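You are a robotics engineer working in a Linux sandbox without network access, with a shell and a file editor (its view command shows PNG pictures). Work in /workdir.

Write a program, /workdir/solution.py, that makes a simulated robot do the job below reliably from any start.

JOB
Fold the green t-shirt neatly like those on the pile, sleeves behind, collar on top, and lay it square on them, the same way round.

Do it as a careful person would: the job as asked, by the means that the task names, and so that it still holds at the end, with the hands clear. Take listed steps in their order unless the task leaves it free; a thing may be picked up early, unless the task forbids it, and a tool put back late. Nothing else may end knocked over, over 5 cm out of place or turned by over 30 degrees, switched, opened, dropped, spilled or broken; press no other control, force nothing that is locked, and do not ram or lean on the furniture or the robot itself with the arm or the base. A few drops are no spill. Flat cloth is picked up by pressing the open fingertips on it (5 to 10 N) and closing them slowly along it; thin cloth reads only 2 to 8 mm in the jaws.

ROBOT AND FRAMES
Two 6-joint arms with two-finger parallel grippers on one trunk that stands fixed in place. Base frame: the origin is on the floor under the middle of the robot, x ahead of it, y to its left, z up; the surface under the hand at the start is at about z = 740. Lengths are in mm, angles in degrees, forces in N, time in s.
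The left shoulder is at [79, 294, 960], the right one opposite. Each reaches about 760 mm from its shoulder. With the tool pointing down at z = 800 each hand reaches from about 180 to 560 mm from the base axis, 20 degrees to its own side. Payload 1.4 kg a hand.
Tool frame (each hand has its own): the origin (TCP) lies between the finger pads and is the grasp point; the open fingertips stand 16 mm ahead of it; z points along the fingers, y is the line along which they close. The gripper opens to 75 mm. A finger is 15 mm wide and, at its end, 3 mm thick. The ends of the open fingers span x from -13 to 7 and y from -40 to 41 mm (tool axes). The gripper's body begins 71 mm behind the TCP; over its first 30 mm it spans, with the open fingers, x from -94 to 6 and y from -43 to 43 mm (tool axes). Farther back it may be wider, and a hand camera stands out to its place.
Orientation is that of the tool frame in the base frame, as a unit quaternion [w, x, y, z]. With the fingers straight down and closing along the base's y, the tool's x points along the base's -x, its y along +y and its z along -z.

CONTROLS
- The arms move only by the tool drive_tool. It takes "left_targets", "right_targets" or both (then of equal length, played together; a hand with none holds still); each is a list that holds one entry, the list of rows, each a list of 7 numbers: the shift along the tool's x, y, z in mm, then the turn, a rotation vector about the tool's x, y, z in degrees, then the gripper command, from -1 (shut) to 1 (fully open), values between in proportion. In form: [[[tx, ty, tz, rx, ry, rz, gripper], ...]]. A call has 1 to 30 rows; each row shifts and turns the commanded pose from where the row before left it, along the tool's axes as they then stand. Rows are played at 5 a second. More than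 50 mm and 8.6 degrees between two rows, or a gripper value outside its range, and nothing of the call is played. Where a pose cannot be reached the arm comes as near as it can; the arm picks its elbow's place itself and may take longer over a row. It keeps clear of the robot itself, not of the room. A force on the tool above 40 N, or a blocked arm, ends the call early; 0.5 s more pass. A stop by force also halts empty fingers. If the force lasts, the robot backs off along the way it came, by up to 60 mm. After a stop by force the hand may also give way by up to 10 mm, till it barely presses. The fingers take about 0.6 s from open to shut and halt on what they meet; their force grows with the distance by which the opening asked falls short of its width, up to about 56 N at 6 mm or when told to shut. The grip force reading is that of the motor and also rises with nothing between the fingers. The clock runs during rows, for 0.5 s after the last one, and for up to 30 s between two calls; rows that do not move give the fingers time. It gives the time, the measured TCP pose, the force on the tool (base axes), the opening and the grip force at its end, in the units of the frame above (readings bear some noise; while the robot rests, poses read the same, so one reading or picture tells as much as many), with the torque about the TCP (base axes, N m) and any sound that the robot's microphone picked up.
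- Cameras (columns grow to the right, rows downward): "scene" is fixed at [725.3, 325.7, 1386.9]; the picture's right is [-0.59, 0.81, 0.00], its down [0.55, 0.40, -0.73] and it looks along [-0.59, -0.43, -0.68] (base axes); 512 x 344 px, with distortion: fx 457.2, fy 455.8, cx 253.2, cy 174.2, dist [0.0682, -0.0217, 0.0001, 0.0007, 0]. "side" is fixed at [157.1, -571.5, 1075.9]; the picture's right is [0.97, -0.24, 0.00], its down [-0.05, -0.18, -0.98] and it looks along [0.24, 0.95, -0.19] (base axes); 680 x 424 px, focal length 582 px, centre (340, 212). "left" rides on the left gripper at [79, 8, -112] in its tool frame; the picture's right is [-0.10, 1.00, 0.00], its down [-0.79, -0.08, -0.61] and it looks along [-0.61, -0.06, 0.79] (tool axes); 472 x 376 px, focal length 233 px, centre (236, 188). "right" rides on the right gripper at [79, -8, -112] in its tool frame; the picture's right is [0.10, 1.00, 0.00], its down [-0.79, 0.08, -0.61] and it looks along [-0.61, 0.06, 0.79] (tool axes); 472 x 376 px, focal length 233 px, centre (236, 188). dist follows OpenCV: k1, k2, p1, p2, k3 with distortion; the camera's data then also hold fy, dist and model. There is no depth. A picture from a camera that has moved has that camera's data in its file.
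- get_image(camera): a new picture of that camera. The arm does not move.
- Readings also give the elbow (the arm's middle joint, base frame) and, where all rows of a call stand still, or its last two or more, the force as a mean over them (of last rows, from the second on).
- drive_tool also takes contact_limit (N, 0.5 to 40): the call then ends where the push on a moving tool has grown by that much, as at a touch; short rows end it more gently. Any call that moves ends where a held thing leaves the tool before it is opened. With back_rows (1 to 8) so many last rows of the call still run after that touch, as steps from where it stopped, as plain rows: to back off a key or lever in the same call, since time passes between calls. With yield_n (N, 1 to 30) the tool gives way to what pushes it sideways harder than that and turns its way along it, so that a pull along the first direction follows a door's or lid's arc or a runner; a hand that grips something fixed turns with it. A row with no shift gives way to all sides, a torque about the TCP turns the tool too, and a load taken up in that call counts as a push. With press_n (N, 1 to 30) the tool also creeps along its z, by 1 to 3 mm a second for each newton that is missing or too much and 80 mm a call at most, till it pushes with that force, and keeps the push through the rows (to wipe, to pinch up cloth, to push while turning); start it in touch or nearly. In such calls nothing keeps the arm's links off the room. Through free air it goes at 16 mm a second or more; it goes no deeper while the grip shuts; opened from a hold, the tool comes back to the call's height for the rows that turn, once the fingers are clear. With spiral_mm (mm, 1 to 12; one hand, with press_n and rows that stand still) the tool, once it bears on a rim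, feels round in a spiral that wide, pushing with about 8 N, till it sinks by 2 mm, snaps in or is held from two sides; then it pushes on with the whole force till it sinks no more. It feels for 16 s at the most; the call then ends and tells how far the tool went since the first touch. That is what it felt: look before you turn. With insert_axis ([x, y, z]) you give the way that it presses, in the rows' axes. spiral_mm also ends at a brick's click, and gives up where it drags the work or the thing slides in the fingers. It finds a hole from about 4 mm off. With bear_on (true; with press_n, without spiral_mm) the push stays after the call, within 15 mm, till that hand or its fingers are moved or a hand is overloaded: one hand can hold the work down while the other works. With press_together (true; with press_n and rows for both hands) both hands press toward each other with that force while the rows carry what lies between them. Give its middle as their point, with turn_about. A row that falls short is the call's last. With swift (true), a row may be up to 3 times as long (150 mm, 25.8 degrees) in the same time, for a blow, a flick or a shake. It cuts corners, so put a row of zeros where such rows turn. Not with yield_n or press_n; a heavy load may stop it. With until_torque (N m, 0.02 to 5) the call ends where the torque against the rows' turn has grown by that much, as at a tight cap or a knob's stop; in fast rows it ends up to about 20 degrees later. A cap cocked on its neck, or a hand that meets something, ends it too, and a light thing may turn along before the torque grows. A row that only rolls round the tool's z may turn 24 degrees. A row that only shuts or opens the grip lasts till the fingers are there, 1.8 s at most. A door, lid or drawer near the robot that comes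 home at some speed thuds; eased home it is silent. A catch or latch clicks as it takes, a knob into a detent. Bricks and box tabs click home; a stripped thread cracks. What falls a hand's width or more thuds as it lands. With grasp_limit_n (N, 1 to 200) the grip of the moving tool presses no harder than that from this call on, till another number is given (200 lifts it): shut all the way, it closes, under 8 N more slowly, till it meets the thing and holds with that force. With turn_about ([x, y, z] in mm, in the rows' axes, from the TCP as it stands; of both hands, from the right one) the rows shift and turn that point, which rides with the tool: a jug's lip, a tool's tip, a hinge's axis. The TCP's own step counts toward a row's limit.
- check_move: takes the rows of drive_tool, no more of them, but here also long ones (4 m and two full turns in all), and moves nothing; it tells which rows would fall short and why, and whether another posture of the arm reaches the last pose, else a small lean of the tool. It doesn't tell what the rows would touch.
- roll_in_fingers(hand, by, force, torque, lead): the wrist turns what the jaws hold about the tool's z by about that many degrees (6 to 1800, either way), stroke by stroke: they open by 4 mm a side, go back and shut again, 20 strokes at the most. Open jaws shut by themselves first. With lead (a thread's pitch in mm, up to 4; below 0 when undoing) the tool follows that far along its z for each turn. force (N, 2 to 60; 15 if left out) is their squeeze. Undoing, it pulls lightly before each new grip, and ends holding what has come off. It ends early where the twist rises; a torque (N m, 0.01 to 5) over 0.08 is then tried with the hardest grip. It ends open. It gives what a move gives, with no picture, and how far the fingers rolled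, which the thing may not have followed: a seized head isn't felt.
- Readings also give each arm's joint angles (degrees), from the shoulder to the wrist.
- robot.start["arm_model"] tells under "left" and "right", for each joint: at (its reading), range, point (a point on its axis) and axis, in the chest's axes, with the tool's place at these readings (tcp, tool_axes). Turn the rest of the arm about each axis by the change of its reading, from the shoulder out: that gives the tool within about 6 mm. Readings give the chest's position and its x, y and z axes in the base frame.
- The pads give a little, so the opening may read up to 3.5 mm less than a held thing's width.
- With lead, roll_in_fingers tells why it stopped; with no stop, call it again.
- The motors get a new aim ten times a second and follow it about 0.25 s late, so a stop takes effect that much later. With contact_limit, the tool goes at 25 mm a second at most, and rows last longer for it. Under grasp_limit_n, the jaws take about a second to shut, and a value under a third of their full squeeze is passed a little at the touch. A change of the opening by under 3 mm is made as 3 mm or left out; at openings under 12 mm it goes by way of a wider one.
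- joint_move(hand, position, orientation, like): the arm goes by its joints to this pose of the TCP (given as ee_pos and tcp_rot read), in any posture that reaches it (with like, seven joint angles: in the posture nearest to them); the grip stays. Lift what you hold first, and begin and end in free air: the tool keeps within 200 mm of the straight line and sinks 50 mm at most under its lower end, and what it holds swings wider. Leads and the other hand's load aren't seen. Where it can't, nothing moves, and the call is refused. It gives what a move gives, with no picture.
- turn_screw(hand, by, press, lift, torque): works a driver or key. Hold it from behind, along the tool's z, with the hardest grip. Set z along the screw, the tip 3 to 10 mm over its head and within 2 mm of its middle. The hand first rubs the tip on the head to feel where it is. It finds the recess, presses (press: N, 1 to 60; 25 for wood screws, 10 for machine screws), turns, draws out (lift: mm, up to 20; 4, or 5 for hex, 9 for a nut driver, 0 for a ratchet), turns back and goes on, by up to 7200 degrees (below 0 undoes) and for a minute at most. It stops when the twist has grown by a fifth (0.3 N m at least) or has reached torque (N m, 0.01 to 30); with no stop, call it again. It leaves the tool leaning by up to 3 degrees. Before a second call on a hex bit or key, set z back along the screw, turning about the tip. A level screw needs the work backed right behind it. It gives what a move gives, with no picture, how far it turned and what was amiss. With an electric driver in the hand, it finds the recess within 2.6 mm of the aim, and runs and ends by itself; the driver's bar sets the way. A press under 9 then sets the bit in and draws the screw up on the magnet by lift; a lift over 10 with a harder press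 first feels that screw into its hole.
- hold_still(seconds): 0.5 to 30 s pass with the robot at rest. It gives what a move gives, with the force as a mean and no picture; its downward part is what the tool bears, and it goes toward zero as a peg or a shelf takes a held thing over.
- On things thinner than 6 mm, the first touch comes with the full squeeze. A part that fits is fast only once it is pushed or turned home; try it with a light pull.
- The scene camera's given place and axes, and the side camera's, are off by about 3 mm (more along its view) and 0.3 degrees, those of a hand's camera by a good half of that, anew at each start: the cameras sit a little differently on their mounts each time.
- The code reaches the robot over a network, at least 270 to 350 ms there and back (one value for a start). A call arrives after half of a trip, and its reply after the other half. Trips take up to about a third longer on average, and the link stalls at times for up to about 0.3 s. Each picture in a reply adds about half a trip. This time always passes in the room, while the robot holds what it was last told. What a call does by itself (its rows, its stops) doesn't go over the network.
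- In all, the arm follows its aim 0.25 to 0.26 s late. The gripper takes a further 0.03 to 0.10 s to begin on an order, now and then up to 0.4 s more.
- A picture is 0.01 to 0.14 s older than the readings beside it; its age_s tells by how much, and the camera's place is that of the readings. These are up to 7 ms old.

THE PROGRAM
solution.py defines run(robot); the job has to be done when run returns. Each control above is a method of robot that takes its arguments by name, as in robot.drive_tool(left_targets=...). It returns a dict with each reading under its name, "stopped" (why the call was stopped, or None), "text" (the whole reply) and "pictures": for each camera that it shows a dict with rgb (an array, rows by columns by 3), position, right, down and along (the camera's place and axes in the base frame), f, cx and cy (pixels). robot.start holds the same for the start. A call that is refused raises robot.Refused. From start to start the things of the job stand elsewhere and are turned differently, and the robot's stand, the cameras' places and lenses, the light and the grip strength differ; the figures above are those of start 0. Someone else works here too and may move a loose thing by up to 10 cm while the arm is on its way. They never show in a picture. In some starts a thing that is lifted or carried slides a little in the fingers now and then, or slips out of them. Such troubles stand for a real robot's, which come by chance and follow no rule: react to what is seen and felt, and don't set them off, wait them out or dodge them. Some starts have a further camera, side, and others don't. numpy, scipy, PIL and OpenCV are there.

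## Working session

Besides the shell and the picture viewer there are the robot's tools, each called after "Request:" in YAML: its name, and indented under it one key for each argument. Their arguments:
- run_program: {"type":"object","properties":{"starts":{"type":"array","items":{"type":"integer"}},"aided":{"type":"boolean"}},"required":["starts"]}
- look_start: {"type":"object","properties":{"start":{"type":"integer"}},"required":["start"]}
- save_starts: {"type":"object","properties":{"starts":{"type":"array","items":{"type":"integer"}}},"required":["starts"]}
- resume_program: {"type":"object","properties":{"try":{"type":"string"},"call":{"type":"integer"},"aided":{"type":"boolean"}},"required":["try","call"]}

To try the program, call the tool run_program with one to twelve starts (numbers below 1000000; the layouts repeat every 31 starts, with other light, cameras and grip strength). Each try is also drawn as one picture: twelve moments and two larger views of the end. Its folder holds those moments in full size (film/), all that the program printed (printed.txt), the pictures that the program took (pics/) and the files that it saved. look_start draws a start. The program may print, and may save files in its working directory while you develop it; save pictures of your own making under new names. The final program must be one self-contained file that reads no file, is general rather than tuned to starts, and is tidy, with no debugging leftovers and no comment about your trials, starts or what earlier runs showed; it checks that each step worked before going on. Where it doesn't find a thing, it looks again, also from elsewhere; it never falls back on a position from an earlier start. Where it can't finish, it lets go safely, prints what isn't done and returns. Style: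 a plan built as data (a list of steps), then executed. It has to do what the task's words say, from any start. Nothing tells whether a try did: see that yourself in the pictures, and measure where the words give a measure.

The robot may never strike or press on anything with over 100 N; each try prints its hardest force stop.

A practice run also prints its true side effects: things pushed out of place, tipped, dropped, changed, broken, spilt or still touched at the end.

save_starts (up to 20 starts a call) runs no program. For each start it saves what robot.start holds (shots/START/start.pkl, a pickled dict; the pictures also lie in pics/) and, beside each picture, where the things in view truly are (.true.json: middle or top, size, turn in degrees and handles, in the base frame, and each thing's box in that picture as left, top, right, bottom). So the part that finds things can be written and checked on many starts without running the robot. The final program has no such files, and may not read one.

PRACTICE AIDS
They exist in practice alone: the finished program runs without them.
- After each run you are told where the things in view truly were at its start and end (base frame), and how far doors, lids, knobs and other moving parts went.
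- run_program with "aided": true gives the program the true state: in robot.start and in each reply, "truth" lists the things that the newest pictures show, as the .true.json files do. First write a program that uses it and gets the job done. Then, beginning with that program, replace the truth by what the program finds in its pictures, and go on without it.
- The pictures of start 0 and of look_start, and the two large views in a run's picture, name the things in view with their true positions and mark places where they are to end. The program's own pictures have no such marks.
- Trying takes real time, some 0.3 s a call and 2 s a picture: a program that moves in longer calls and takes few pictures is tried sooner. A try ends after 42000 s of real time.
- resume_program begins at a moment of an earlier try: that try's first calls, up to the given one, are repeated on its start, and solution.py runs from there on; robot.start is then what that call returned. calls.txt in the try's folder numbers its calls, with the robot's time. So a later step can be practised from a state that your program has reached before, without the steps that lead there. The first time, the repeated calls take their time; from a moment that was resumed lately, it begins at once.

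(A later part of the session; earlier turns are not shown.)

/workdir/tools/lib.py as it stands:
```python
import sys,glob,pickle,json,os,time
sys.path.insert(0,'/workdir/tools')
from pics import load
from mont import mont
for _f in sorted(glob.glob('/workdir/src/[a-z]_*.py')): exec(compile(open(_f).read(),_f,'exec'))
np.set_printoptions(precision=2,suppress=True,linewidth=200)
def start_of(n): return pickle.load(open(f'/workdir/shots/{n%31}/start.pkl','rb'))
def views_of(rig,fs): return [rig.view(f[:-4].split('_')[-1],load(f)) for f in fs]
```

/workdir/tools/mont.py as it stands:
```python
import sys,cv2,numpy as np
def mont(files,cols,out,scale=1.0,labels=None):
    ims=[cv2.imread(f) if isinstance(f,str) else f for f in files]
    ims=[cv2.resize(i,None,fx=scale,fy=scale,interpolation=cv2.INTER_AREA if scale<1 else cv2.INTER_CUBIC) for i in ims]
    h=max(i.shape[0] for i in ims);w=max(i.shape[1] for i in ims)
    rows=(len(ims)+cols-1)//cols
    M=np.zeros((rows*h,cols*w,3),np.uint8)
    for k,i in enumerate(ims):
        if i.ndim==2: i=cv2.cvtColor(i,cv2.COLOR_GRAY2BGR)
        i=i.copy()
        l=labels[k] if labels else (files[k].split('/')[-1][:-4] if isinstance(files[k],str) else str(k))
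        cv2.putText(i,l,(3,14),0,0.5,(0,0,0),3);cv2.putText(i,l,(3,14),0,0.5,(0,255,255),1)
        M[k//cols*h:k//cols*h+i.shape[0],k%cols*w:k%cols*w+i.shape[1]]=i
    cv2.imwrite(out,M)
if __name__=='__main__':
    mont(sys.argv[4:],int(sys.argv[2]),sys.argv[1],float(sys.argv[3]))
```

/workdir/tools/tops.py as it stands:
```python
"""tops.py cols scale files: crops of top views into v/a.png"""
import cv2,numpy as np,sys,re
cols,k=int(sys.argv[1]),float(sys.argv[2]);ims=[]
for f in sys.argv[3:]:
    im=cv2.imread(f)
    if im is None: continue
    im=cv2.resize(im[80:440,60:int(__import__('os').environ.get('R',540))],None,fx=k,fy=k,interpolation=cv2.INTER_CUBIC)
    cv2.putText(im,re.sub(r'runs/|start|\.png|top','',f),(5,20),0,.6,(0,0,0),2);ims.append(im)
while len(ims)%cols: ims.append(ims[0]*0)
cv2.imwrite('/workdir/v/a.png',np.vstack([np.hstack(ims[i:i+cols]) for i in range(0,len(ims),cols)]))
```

View /workdir/v/a.png

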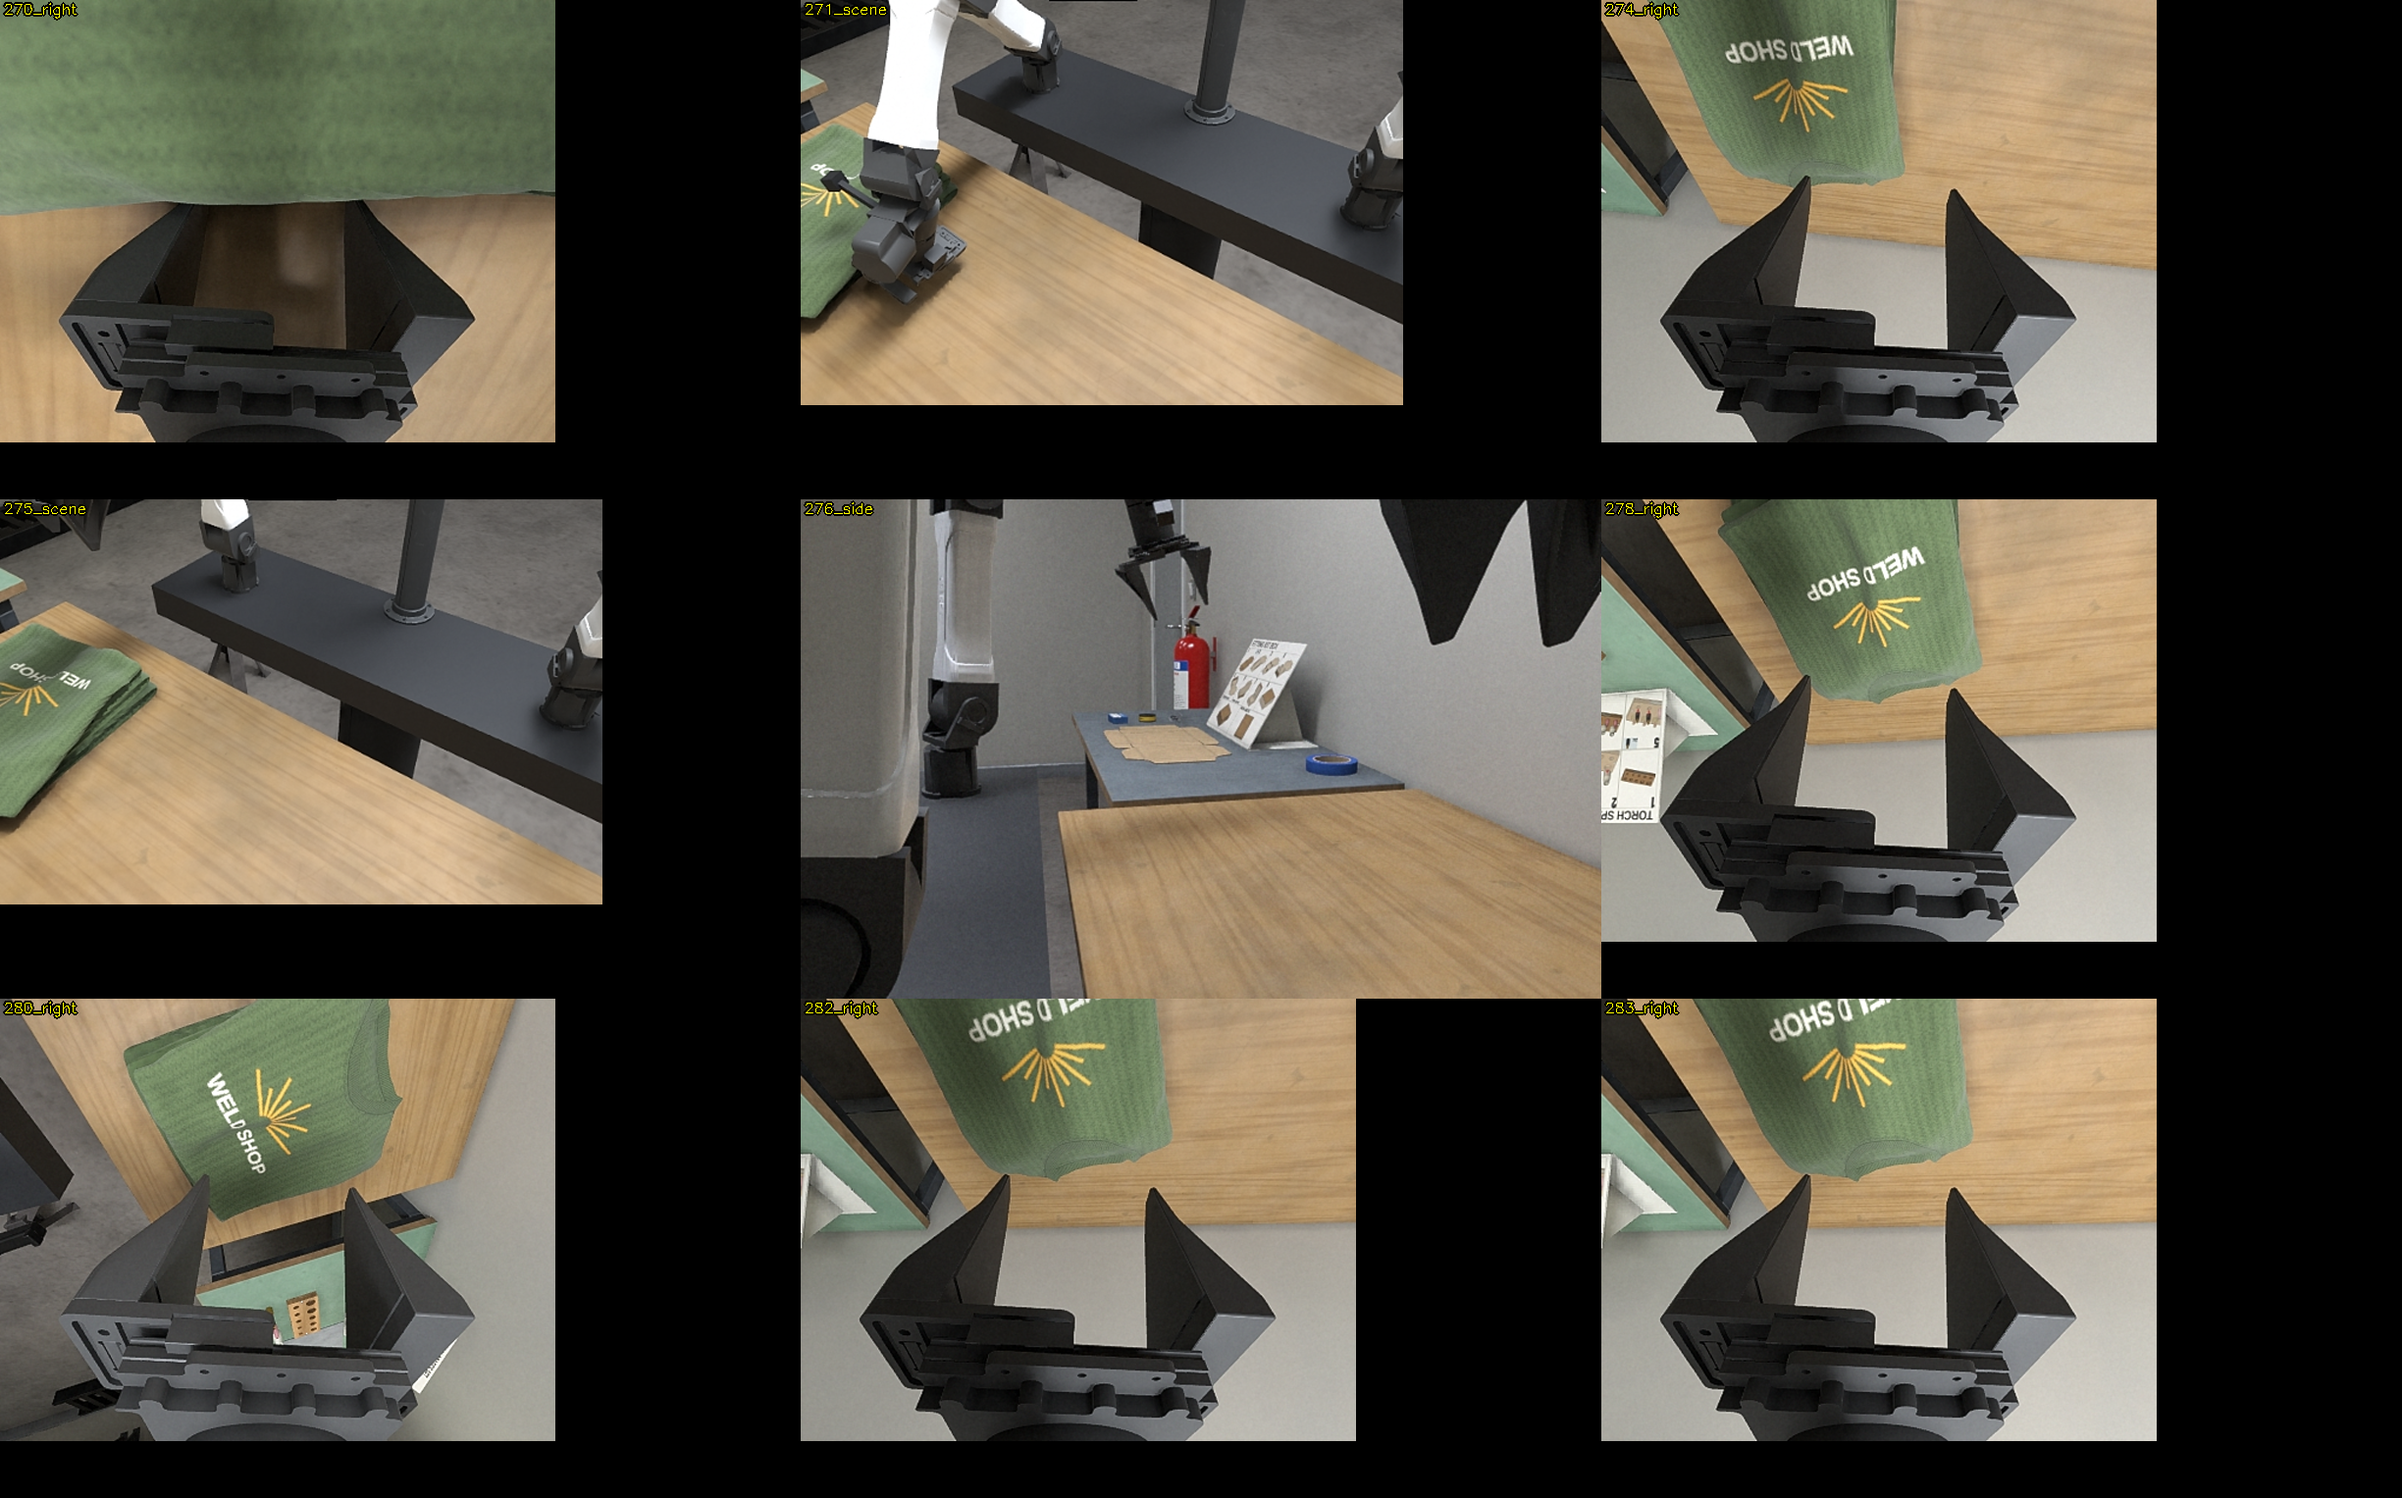

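```bash
cd /workdir; ls runs/01[1-7]*/top*.png; python3 tools/tops.py 3 1.3 runs/013_start0/top*.png runs/013_start4/top*.png runs/014_start0/top*.png runs/015_start4/top*.png runs/016_start0/top00.png runs/017_start0/top00.png
```

```text
runs/011_start0/top00.png
runs/011_start31/top00.png
runs/011_start62/top00.png
runs/011_start93/top00.png
runs/012_start0/top00.png
runs/013_start0/top00.png
runs/013_start0/top01.png
runs/013_start4/top00.png
runs/013_start4/top01.png
runs/014_start0/top00.png
runs/015_start4/top00.png
runs/015_start4/top01.png
runs/016_start0/top00.png
runs/017_start0/top00.png
```

View /workdir/v/a.png

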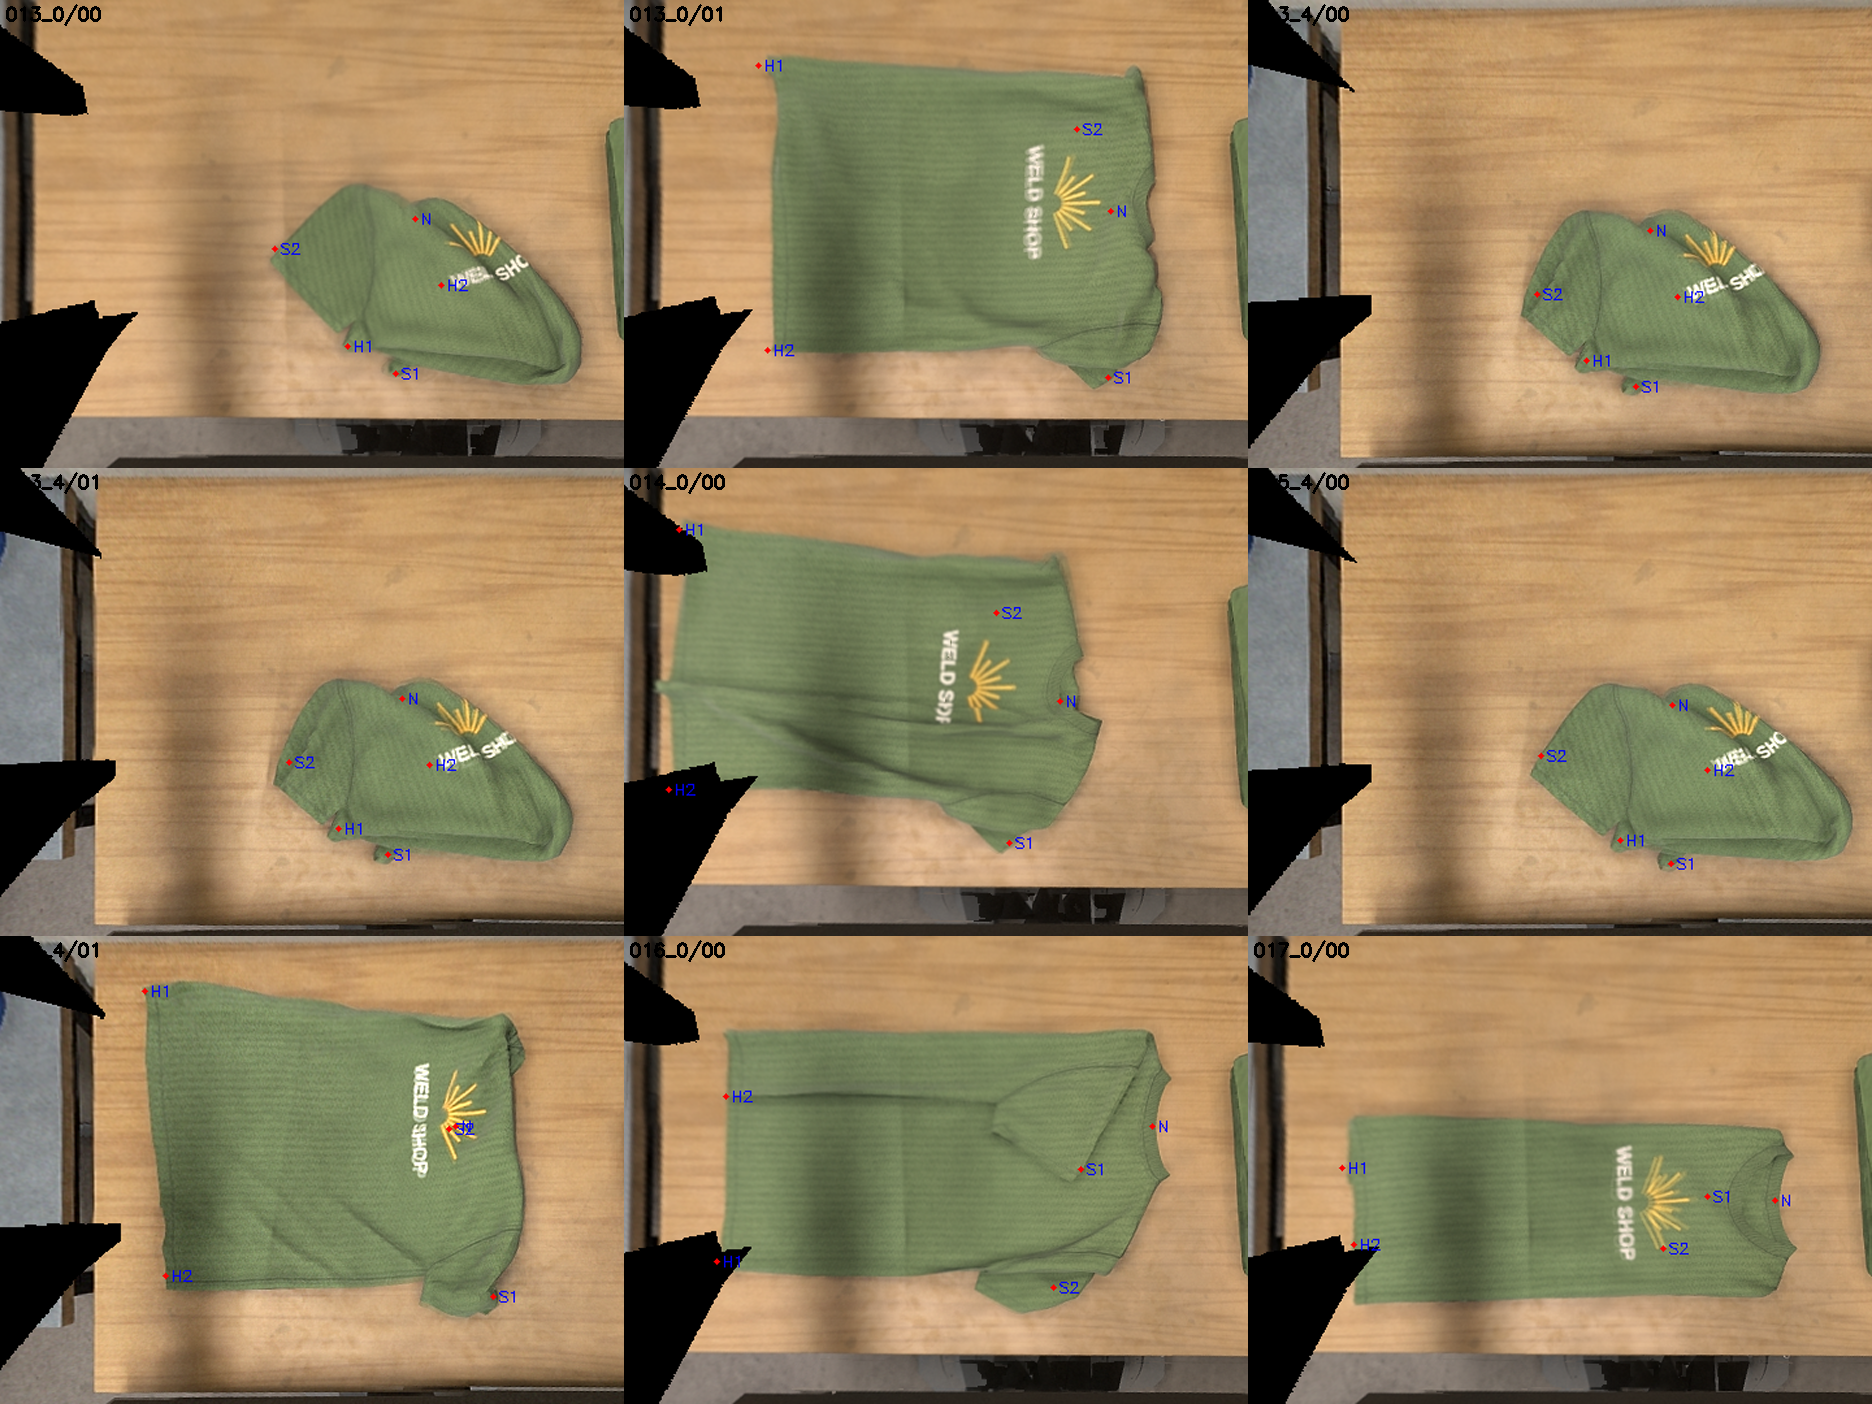

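```bash
cd /workdir; cut -c1-210 runs/013_start0/log.txt | sed -n '11,70p'; python3 tools/mont.py v/a.png 4 0.95 $(ls runs/013_start0/pics/*s{cene,ide}.png | sort | tail -n +3 | head -16)
```

```text
fit 0.9032907991940899 [ 195.4  891.5 -704.1  590.    -0.4    0.3   -1.     0.5   -1.1   -1.2    6.1    0.1   -0.2   -1.4   -0.1   -0.2    0.     0.    -0.5    0.3    0.4    1.5   -0.    -0.1    0.1   -0.4    0
   -0.     0.    -0.5    0.7   -0.3    0.1   -0.1]
TRUTH [[334, 193, 741], [448, 83, 745], [302, 122, 744], [417, 260, 741]] [537, 116, 741] 0.24 818.0
pinch right [385, -132] asked 0 yaw 2 lean 0.0
 28.4s real   2 rows 5  | r [388, -132, 862] lean 0 err [3, 0, 6] F [5, 2, 1] gap 68.0
 30.0s real  14 rows 4  | r [390, -128, 762] lean 1 err [5, 4, 17] F [1, 0, 8] gap 67.8
 32.9s real  61 rows 8  | r [391, -122, 761] lean 2 err [6, 10, 15] F [-3, 0, 6] gap 6.3
 35.2s real  49 rows 5  | r [306, -226, 788] lean 0 err [2, 5, -2] F [4, 3, -2] gap 6.1
 37.0s real  38 rows 5  | r [302, -229, 855] lean 0 err [-3, 2, -5] F [1, 0, -2] gap 30.0
 39.2s real  12 rows 6  | l [407, 263, 1093] lean 16 err [1, -2, -3] F [6, -2, 5] gap 75.0 | r [397, -254, 1088] lean 14 err [1, 0, -6] F [-2, 0, -5] gap 75.0
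 41.5s real   1 rows 2  | l [399, 199, 1120] lean 26 err [2, 1, -3] F [2, -1, 1] gap 75.0 | r [391, -203, 1113] lean 24 err [1, -2, -4] F [-2, 1, 0] gap 75.0
 43.6s real   1 rows 2  | l [385, 97, 1120] lean 25 err [-2, 2, 0] F [-1, 0, -2] gap 75.0 | r [381, -107, 1113] lean 22 err [-1, -3, 2] F [-7, -2, -7] gap 75.0
TRUTH [[307, 106, 742], [401, -39, 745], [265, 31, 744], [457, 218, 741]] [504, 2, 741] 0.28 807.0
TRUTH [[307, 106, 742], [401, -39, 745], [265, 31, 744], [457, 218, 741]] [504, 2, 741] 0.28 807.0
pinch right [535, 79] asked 7 yaw 8 lean 35.0
 47.9s real   1 rows 6  | r [525, 74, 855] lean 39 err [-1, -4, 2] F [0, -3, 1] gap 60.0
 49.5s real  11 rows 4  | r [532, 82, 760] lean 36 err [5, 4, 17] F [-1, 0, 3] gap 60.0
 52.9s real  75 rows 8  | r [533, 84, 759] lean 36 err [6, 6, 16] F [1, 0, 3] gap 4.6
 55.4s real  53 rows 6  | r [534, 7, 933] lean 31 err [-2, 0, -17] F [0, 0, -4] gap 4.6
TRUTH [[308, 106, 742], [401, -39, 745], [265, 31, 744], [546, 31, 790]] [489, 16, 764] 0.22 950.0
pinch left [320, 104] asked -31 yaw -32 lean 0.0
 59.6s real  49 rows 7  | l [323, 102, 863] lean 0 err [3, -1, 6] F [1, 0, 2] gap 49.0
 61.2s real  33 rows 4  | l [323, 100, 763] lean 0 err [3, -3, 16] F [-3, 2, 10] gap 49.0
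 64.1s real  57 rows 8  | l [319, 95, 763] lean 2 err [0, -8, 16] F [-2, 0, 10] gap 6.7
 68.0s real  85 rows 12  | r [423, -58, 1046] lean 32 err [3, 2, -4] F [4, 3, 3] gap 4.6 | l [419, 318, 1045] lean 14 err [-1, -2, -5] F [4, -1, 1] gap 5.3
 69.2s real  27 rows 2  | l [417, 372, 1050] lean 15 err [-2, -3, 0] F [-9, -3, -7] gap 5.3 | r [419, -112, 1045] lean 32 err [-1, 3, -5] F [7, 5, 4] gap 4.6
 70.2s real  21 rows 1  | l [418, 388, 1049] lean 15 err [-2, -4, -1] F [-8, -4, -7] gap 5.3 | r [419, -129, 1046] lean 32 err [-1, 3, -4] F [5, 4, 4] gap 4.6
 71.3s real  21 rows 1  | l [416, 401, 1049] lean 15 err [-4, -9, -1] F [-6, -4, -6] gap 5.3 | r [421, -143, 1047] lean 32 err [1, 7, -3] F [4, 4, 2] gap 4.6
 72.3s real  20 rows 1  | l [415, 410, 1049] lean 15 err [-4, -17, -1] F [-7, -7, -7] gap 5.5 | r [421, -154, 1048] lean 32 err [0, 13, -2] F [4, 6, 2] gap 4.6
D 595 564.5120157735166
TRUTH [[409, 418, 1026], [536, 196, 750], [513, 105, 745], [441, -90, 916]] [436, -94, 889] 0.26 1065.0
 76.9s real  67 rows 12  | l [276, 406, 1277] lean 60 err [1, -8, -3] F [3, -5, 5] gap 5.5 | r [279, -148, 1281] lean 60 err [4, 7, 1] F [3, -1, -1] gap 4.6
TRUTH [[281, 423, 1260], [283, 406, 852], [251, -111, 747], [339, -77, 1165]] [295, -107, 1093] 0.11 1294.0
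 82.7s real  90 rows 18  | l [688, 406, 786] lean 42 err [-2, -8, 1] F [-15, -2, 2] gap 5.5 | r [689, -145, 791] lean 43 err [-1, 10, 6] F [-14, 0, 0] gap 4.6
 85.5s real  41 rows 5  | l [686, 411, 832] lean 40 err [-4, -4, -23] F [-2, -2, -4] gap 29.4 | r [687, -152, 840] lean 41 err [-3, 3, -15] F [6, 1, -2] gap 30.6
 87.5s real   4 rows 6  | l [410, 269, 1097] lean 18 err [4, 4, 2] F [2, 0, 2] gap 75.0 | r [399, -253, 1095] lean 16 err [3, 1, 2] F [3, 1, 3] gap 75.0
 89.7s real   1 rows 2  | l [400, 201, 1121] lean 26 err [3, 3, -2] F [4, 2, 3] gap 75.0 | r [391, -204, 1116] lean 24 err [2, -2, -2] F [2, 0, 0] gap 75.0
 91.8s real   1 rows 2  | l [384, 97, 1120] lean 25 err [-3, 2, 0] F [-1, 1, -2] gap 75.0 | r [381, -106, 1112] lean 22 err [-1, -2, 1] F [-2, -1, -3] gap 75.0
TRUTH [[739, 433, 742], [301, 419, 742], [259, -105, 746], [641, -57, 741]] [516, -108, 742] 0.74 791.0
side [296.5 408.8] 1.3666666666666667 0.5617977528089888 [ 0.  0.  2.  2.  1.  1.  1.  2.  0.  0.  1.  1.  1.  1.  0.  4.  4.  4.  2.  1.  2.  1.  1.  2.  2.  2.  1.  1.  1.  1.  0.  0.  0.  1.  1.  2.  2.  2. 
  9. 22. 36. 38. 37. 37. 37. 33. 28. 25. 24. 30. 38. 48. nan nan nan 61. 55. 50. 43. 36. 28. 21. 15. 11. 10. 11. 11. 12. 14. 19. 23. 28. 36. 44. 48. 54. 60. 62. 66. 70. 77.]
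wall 1030
```

View /workdir/v/a.png

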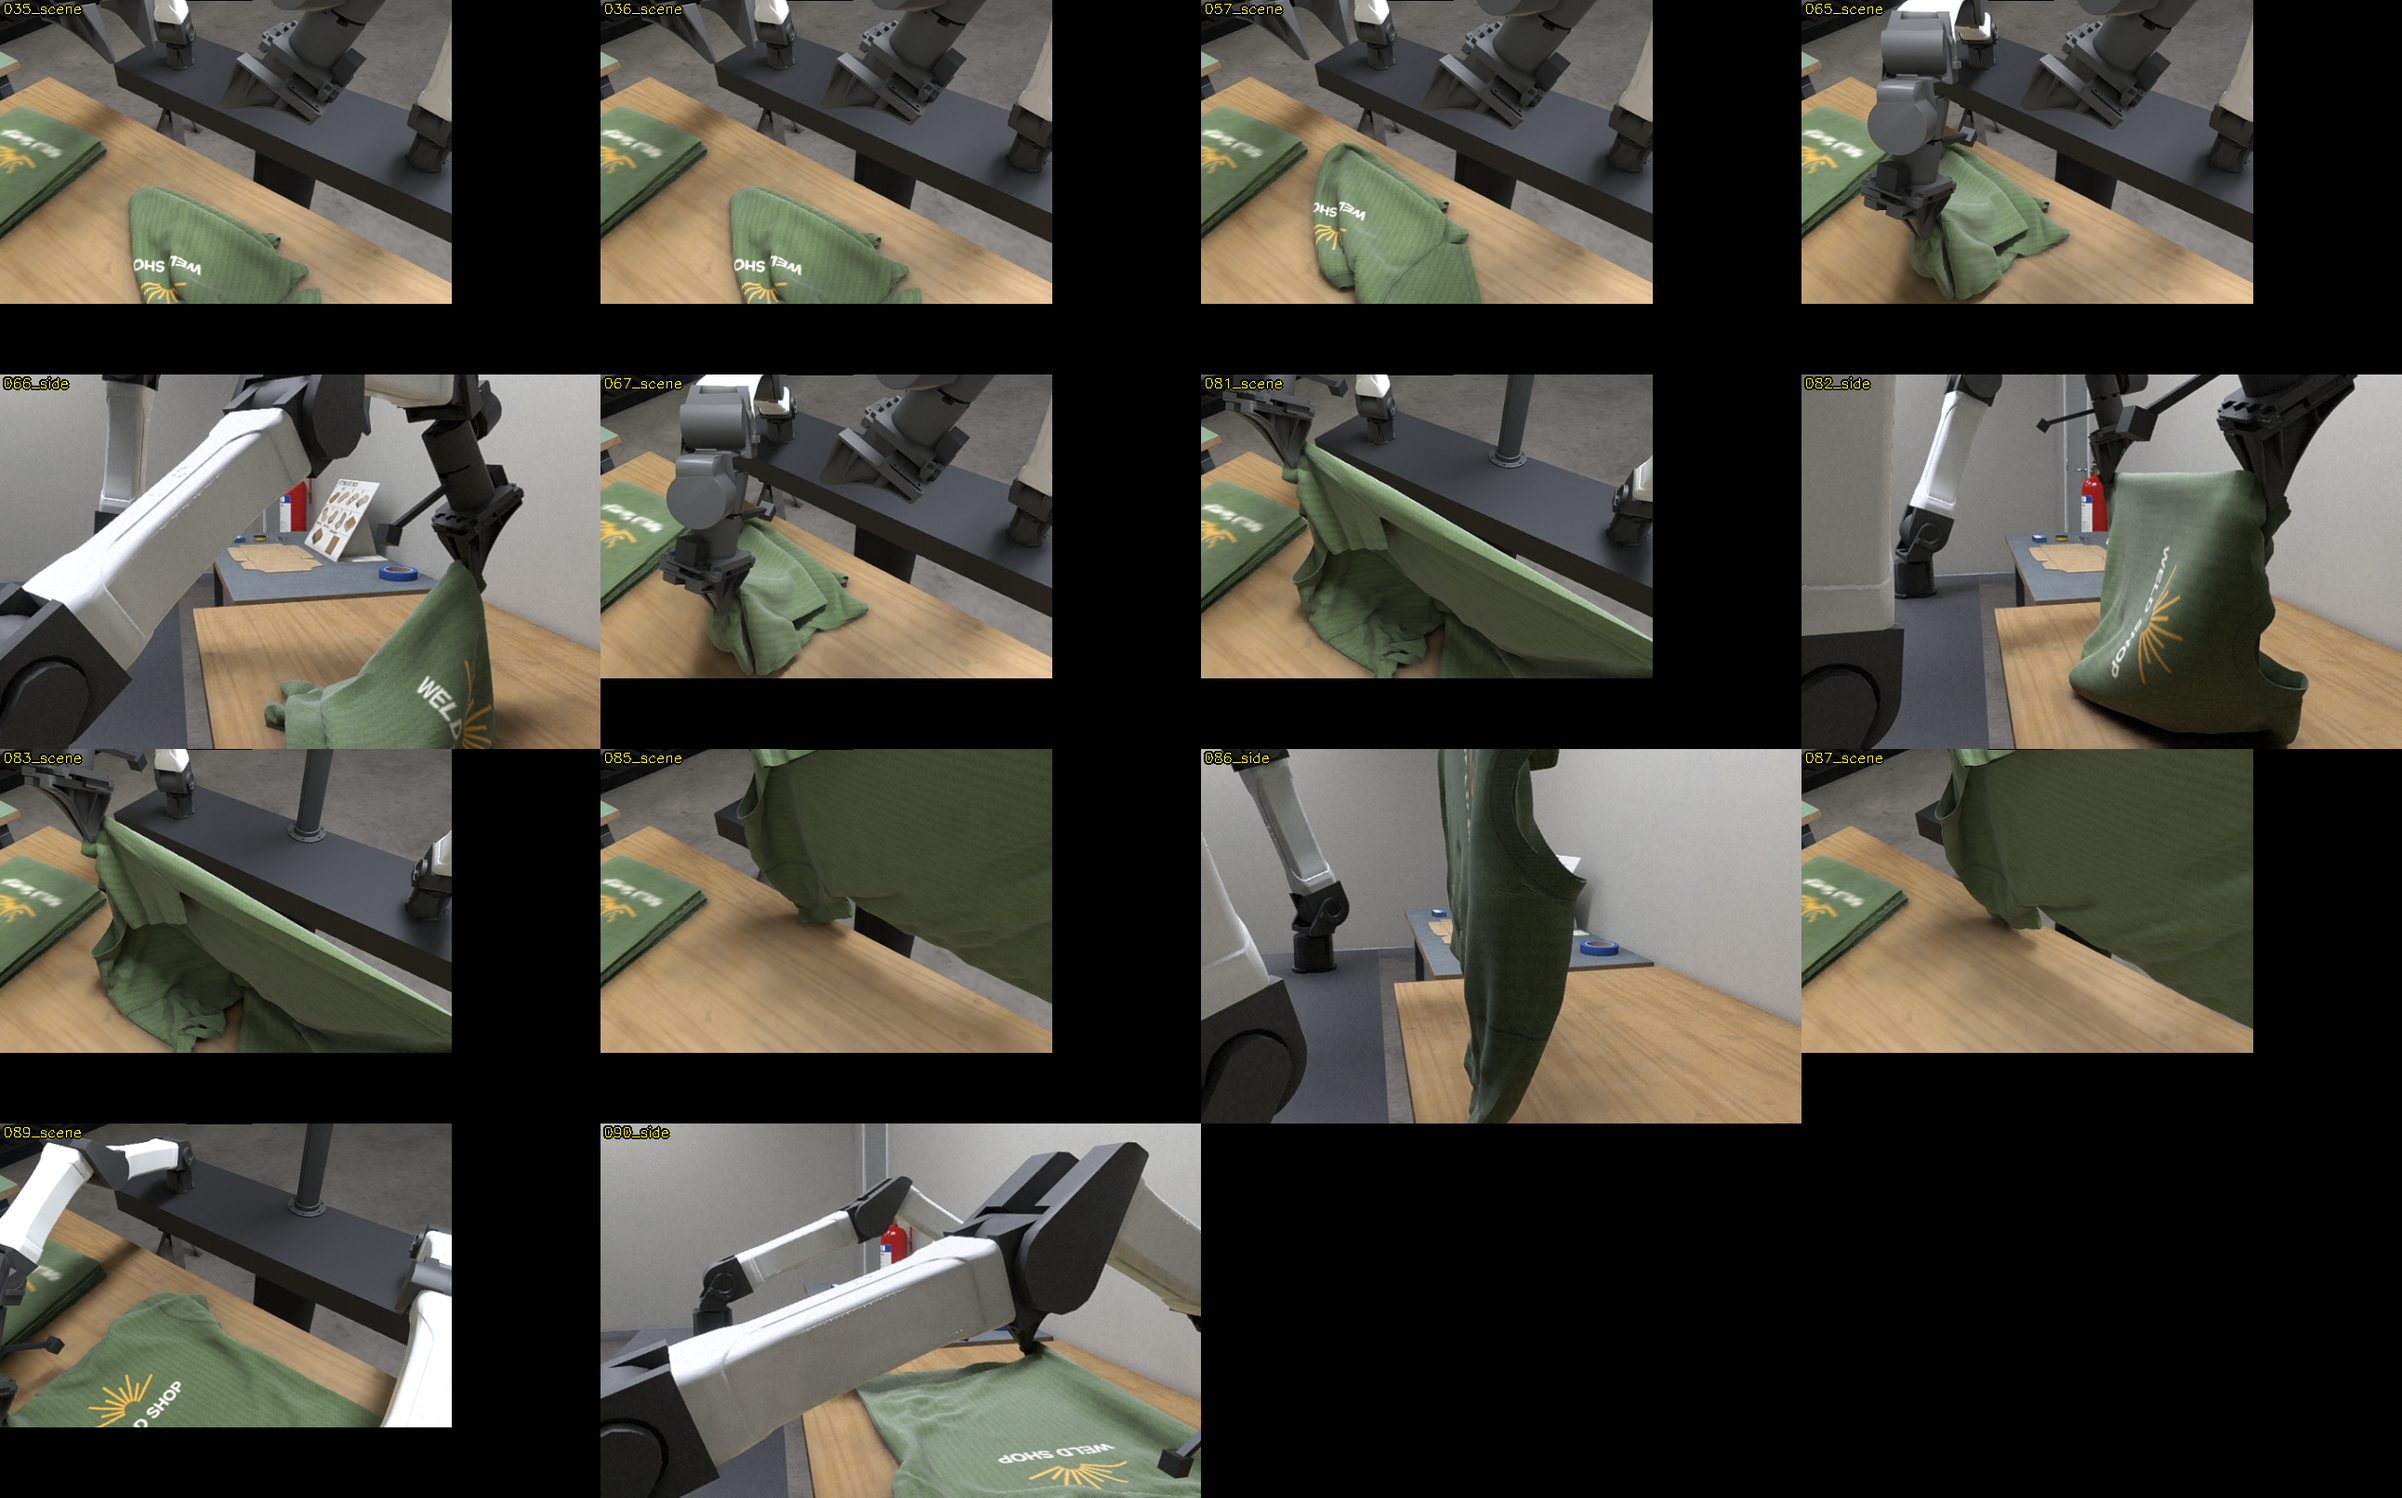

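```bash
cd /workdir; cat exp/e4.py; python3 tools/tops.py 3 1.3 runs/011_start*/top*.png runs/012_start0/top*.png; grep -h "^pinch" runs/011_start0/log.txt runs/015_start4/log.txt runs/016_start0/log.txt; cat exp/e7.py | head -40
```

```text
@guarded
def run(robot):
    WALL[0]=1500
    d=Dev(robot);v=d.start//31;a=d.a
    H1,H2,S1,S2,N=d.corners();yc=130
    def both(path,D,tilt=0,**k): return d.carry({h:[(w[0],yc+SIGN[h]*D/2,w[1]) for w in path] for h in HANDS},**k)
    d.pinch({'left':[((550,205),19),((518,250),60),(S2+[-5,-3],0),(S2+[-5,-3],0)][v]})
    p=a.aim('left')[0]
    d.carry({'left':[(p[0],p[1],830),(500,280,950)]});d.snap()
    H1,H2,S1,S2,N=d.corners();a.look('right')
    d.pinch({'right':(H1+[12,0],20)})
    d.carry({'left':[(480,310,980),(400,yc+190,1050,0)],'right':[(*a.aim('right')[0][:2],850),(400,yc-190,1050,0)]})
    D=d.stretch((400,yc,1050),(0,1,0),470 if v<2 else 440,640)+5;d.snap();d.truth()
    if v<2:
        both([(330,1280),(200,1280)],D);d.snap();d.truth()
        both([(185,1190),(330,1080),(560,880),(690,775)],D)
    else:
        c=D*np.cos(np.radians(20))/2;dz=D*np.sin(np.radians(20))
        def tilted(path): d.carry({'left':[(x,yc+c,z) for x,z,_,_ in path],'right':[(x,yc-c,z) for _,_,x,z in path]})
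        if v==2:
            tilted([(330,1200,330,1200+dz),(200,1200,200,1200+dz)]);d.snap();d.truth()
            tilted([(260,1130,260,1130+dz),(480,950,480,950+dz),(690,775,690,775+dz)])
        else:
            tilted([(500,1160,500,1160+dz),(600,1130,570,1130+dz)]);d.snap();d.truth()
            tilted([(660,1080,620,1080+dz),(450,920,450,920+dz),(240,775,240,775+dz)])
        d.snap();d.carry({'right':[a.aim('right')[0]-[0,D-2*c,dz]]})
    d.snap();d.release(HANDS);d.top()
pinch left [550, 205] asked 19 yaw 19 lean 5.0
pinch right [333, 201] asked 20 yaw 21 lean 25.0
pinch right [325, -191] asked -3 yaw -2 lean 0.0
pinch right [488, 28] asked 3 yaw 2 lean 15.0
pinch left [279, 68] asked -21 yaw -21 lean -5.0
pinch left [440, 550] asked 86 yaw 83 lean 0.0
pinch right [368, -50] asked 86 yaw 84 lean 0.0
def heap_points(d):
    P0=np.array([334+193j,448+83j,302+122j,417+260j,537+116j]);P=np.array([complex(*p) for p in d.corners()])
    k=[0,1,2,4];P0=P0[k];P=P[k]
    r=np.vdot(P0-P0.mean(),P-P.mean());r/=abs(r)
    def f(x,y): z=(complex(x,y)-P0.mean())*r+P.mean();return np.array([z.real,z.imag])
    return f,np.degrees(np.angle(r))
def both(d,path,yc,D,dz=0,**k): return d.carry({h:[(w[0],yc+SIGN[h]*D/2,w[1]-(dz if h=='right' and w[1]>800 else 0)) for w in path] for h in HANDS},**k)
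def side_of(d,top,y=420):
    s=Side(blobs(top)[0],d.rig.table);log('side',s.origin,s.turn,s.fit,rnd(np.nan_to_num(s.miss,nan=-1)))
    if DRY: s.origin,s.turn,s.fit=np.array([310.,y]),0,1
    return s
def op1(d):
    a=d.a;yc=min(130,d.rig.table[3]-330)
    f,rot=heap_points(d);sh=f(550,165)
    goal=np.array([min(sh[0],480),0]);goal[1]=-300+np.sqrt(570**2-(goal[0]-60)**2);goal[1]=min(goal[1],sh[1]-60)
    tip=f(385,-132);d.pinch({'right':(tip,rot)},open_=.8,pics=False)
    d.carry({'right':[(*tip,790),(*(tip+(goal-sh)*1.15),790)]});d.release(['right']);top,t=d.top()
    f,rot=heap_points(d);b=blobs(top)[0];sh=b.edge(f(500,165),compass(rot))-12*compass(rot);log('shoulder',sh,f(550,165))
    d.pinch({'right':(sh,rot+5)},open_=.3)
    p=a.aim('right')[0]
    d.carry({'right':[(p[0],p[1],830),(p[0]+10,p[1]-70,950,rot-20)]})
    H1,H2,S1,S2,N=d.corners();a.look('left')
    d.pinch({'left':(H1+12*compass(rot),rot-20)},open_=.3)
    p=a.aim('right')[0]
    d.carry({'right':[(p[0],p[1]-40,980),(420,yc-190,1000,-50)],'left':[(*a.aim('left')[0][:2],850),(420,yc+190,1080,-20)]})
    for D in range(540,700,30):
        d.carry({h:[(420,yc+SIGN[h]*D/2,1040+SIGN[h]*40)] for h in HANDS});got=np.linalg.norm(a.at('left')[0]-a.at('right')[0])
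        if np.hypot(D,80)-got>22: break
    D=np.sqrt(got**2-80**2)+5;log('D',got);d.snap()
    both(d,[(380,1310),(290,1310)],yc,D,80);d.snap();d.truth()
    both(d,[(280,1220),(380,1110),(580,910),(680,850),(690,785)],yc,D,80)
    d.release(HANDS);top,t=d.top();return top
def op2(d,top):
    a=d.a;yc=min(130,d.rig.table[3]-340);s=side_of(d,top)
    if s.fit<.7: return
    d.pinch({'left':(s.at(82,16),s.turn+90),'right':(s.at(82,608),s.turn+90)},open_=.3)
    d.carry({h:[a.aim(h)[0]+[0,0,60]] for h in HANDS})
    D=d.stretch((400,yc,950),(0,1,0),590,700,20)+5;d.snap()
    both(d,[(380,1250),(275,1240)],yc,D);d.snap();d.truth()
    both(d,[(255,1180),(335,1100),(560,880),(650,790),(665,772)],yc,D)
```

View /workdir/v/a.png

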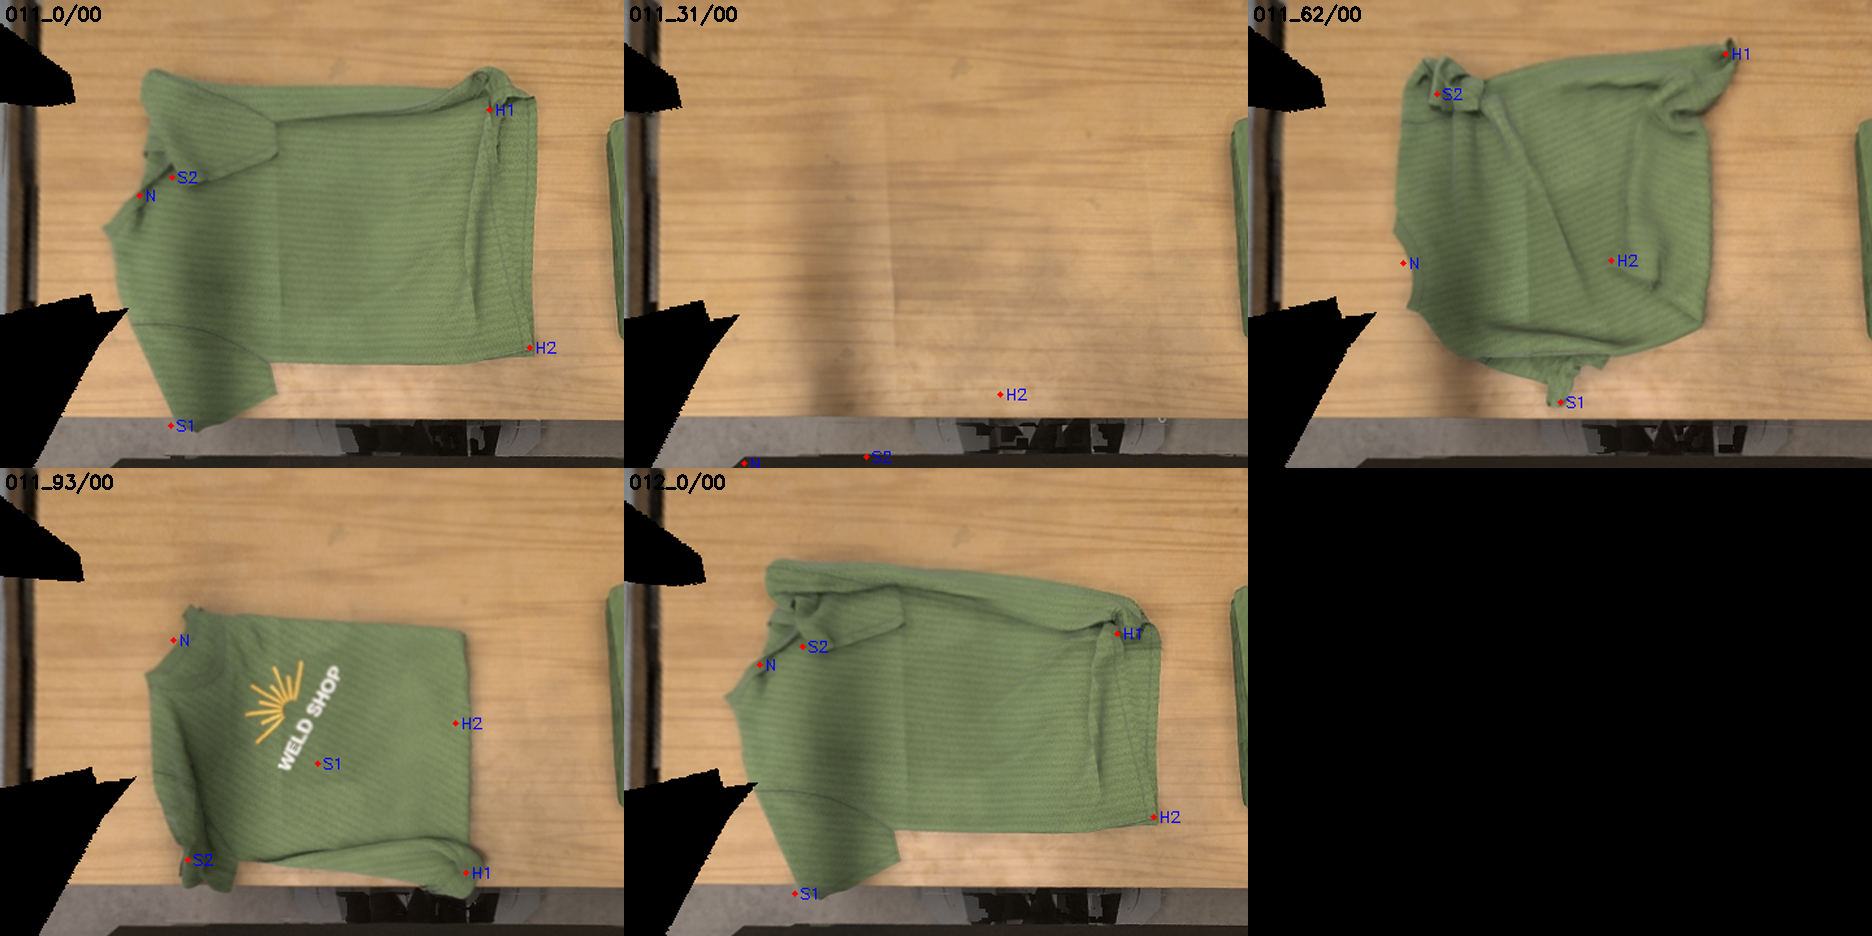

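```bash
cd /workdir; Z=790 PILE=441,-244,13 python3 tools/zoom.py runs/025_start0 -8 0 720 180 20 -500 0.6; cp v/a.png v/b.png; python3 tools/zoom.py runs/023_start0 -7 0 720 180 400 -120 0.6; cp v/a.png v/c.png; python3 tools/mont.py v/a.png 2 1 v/c.png v/b.png
```

```text
(no output)
```

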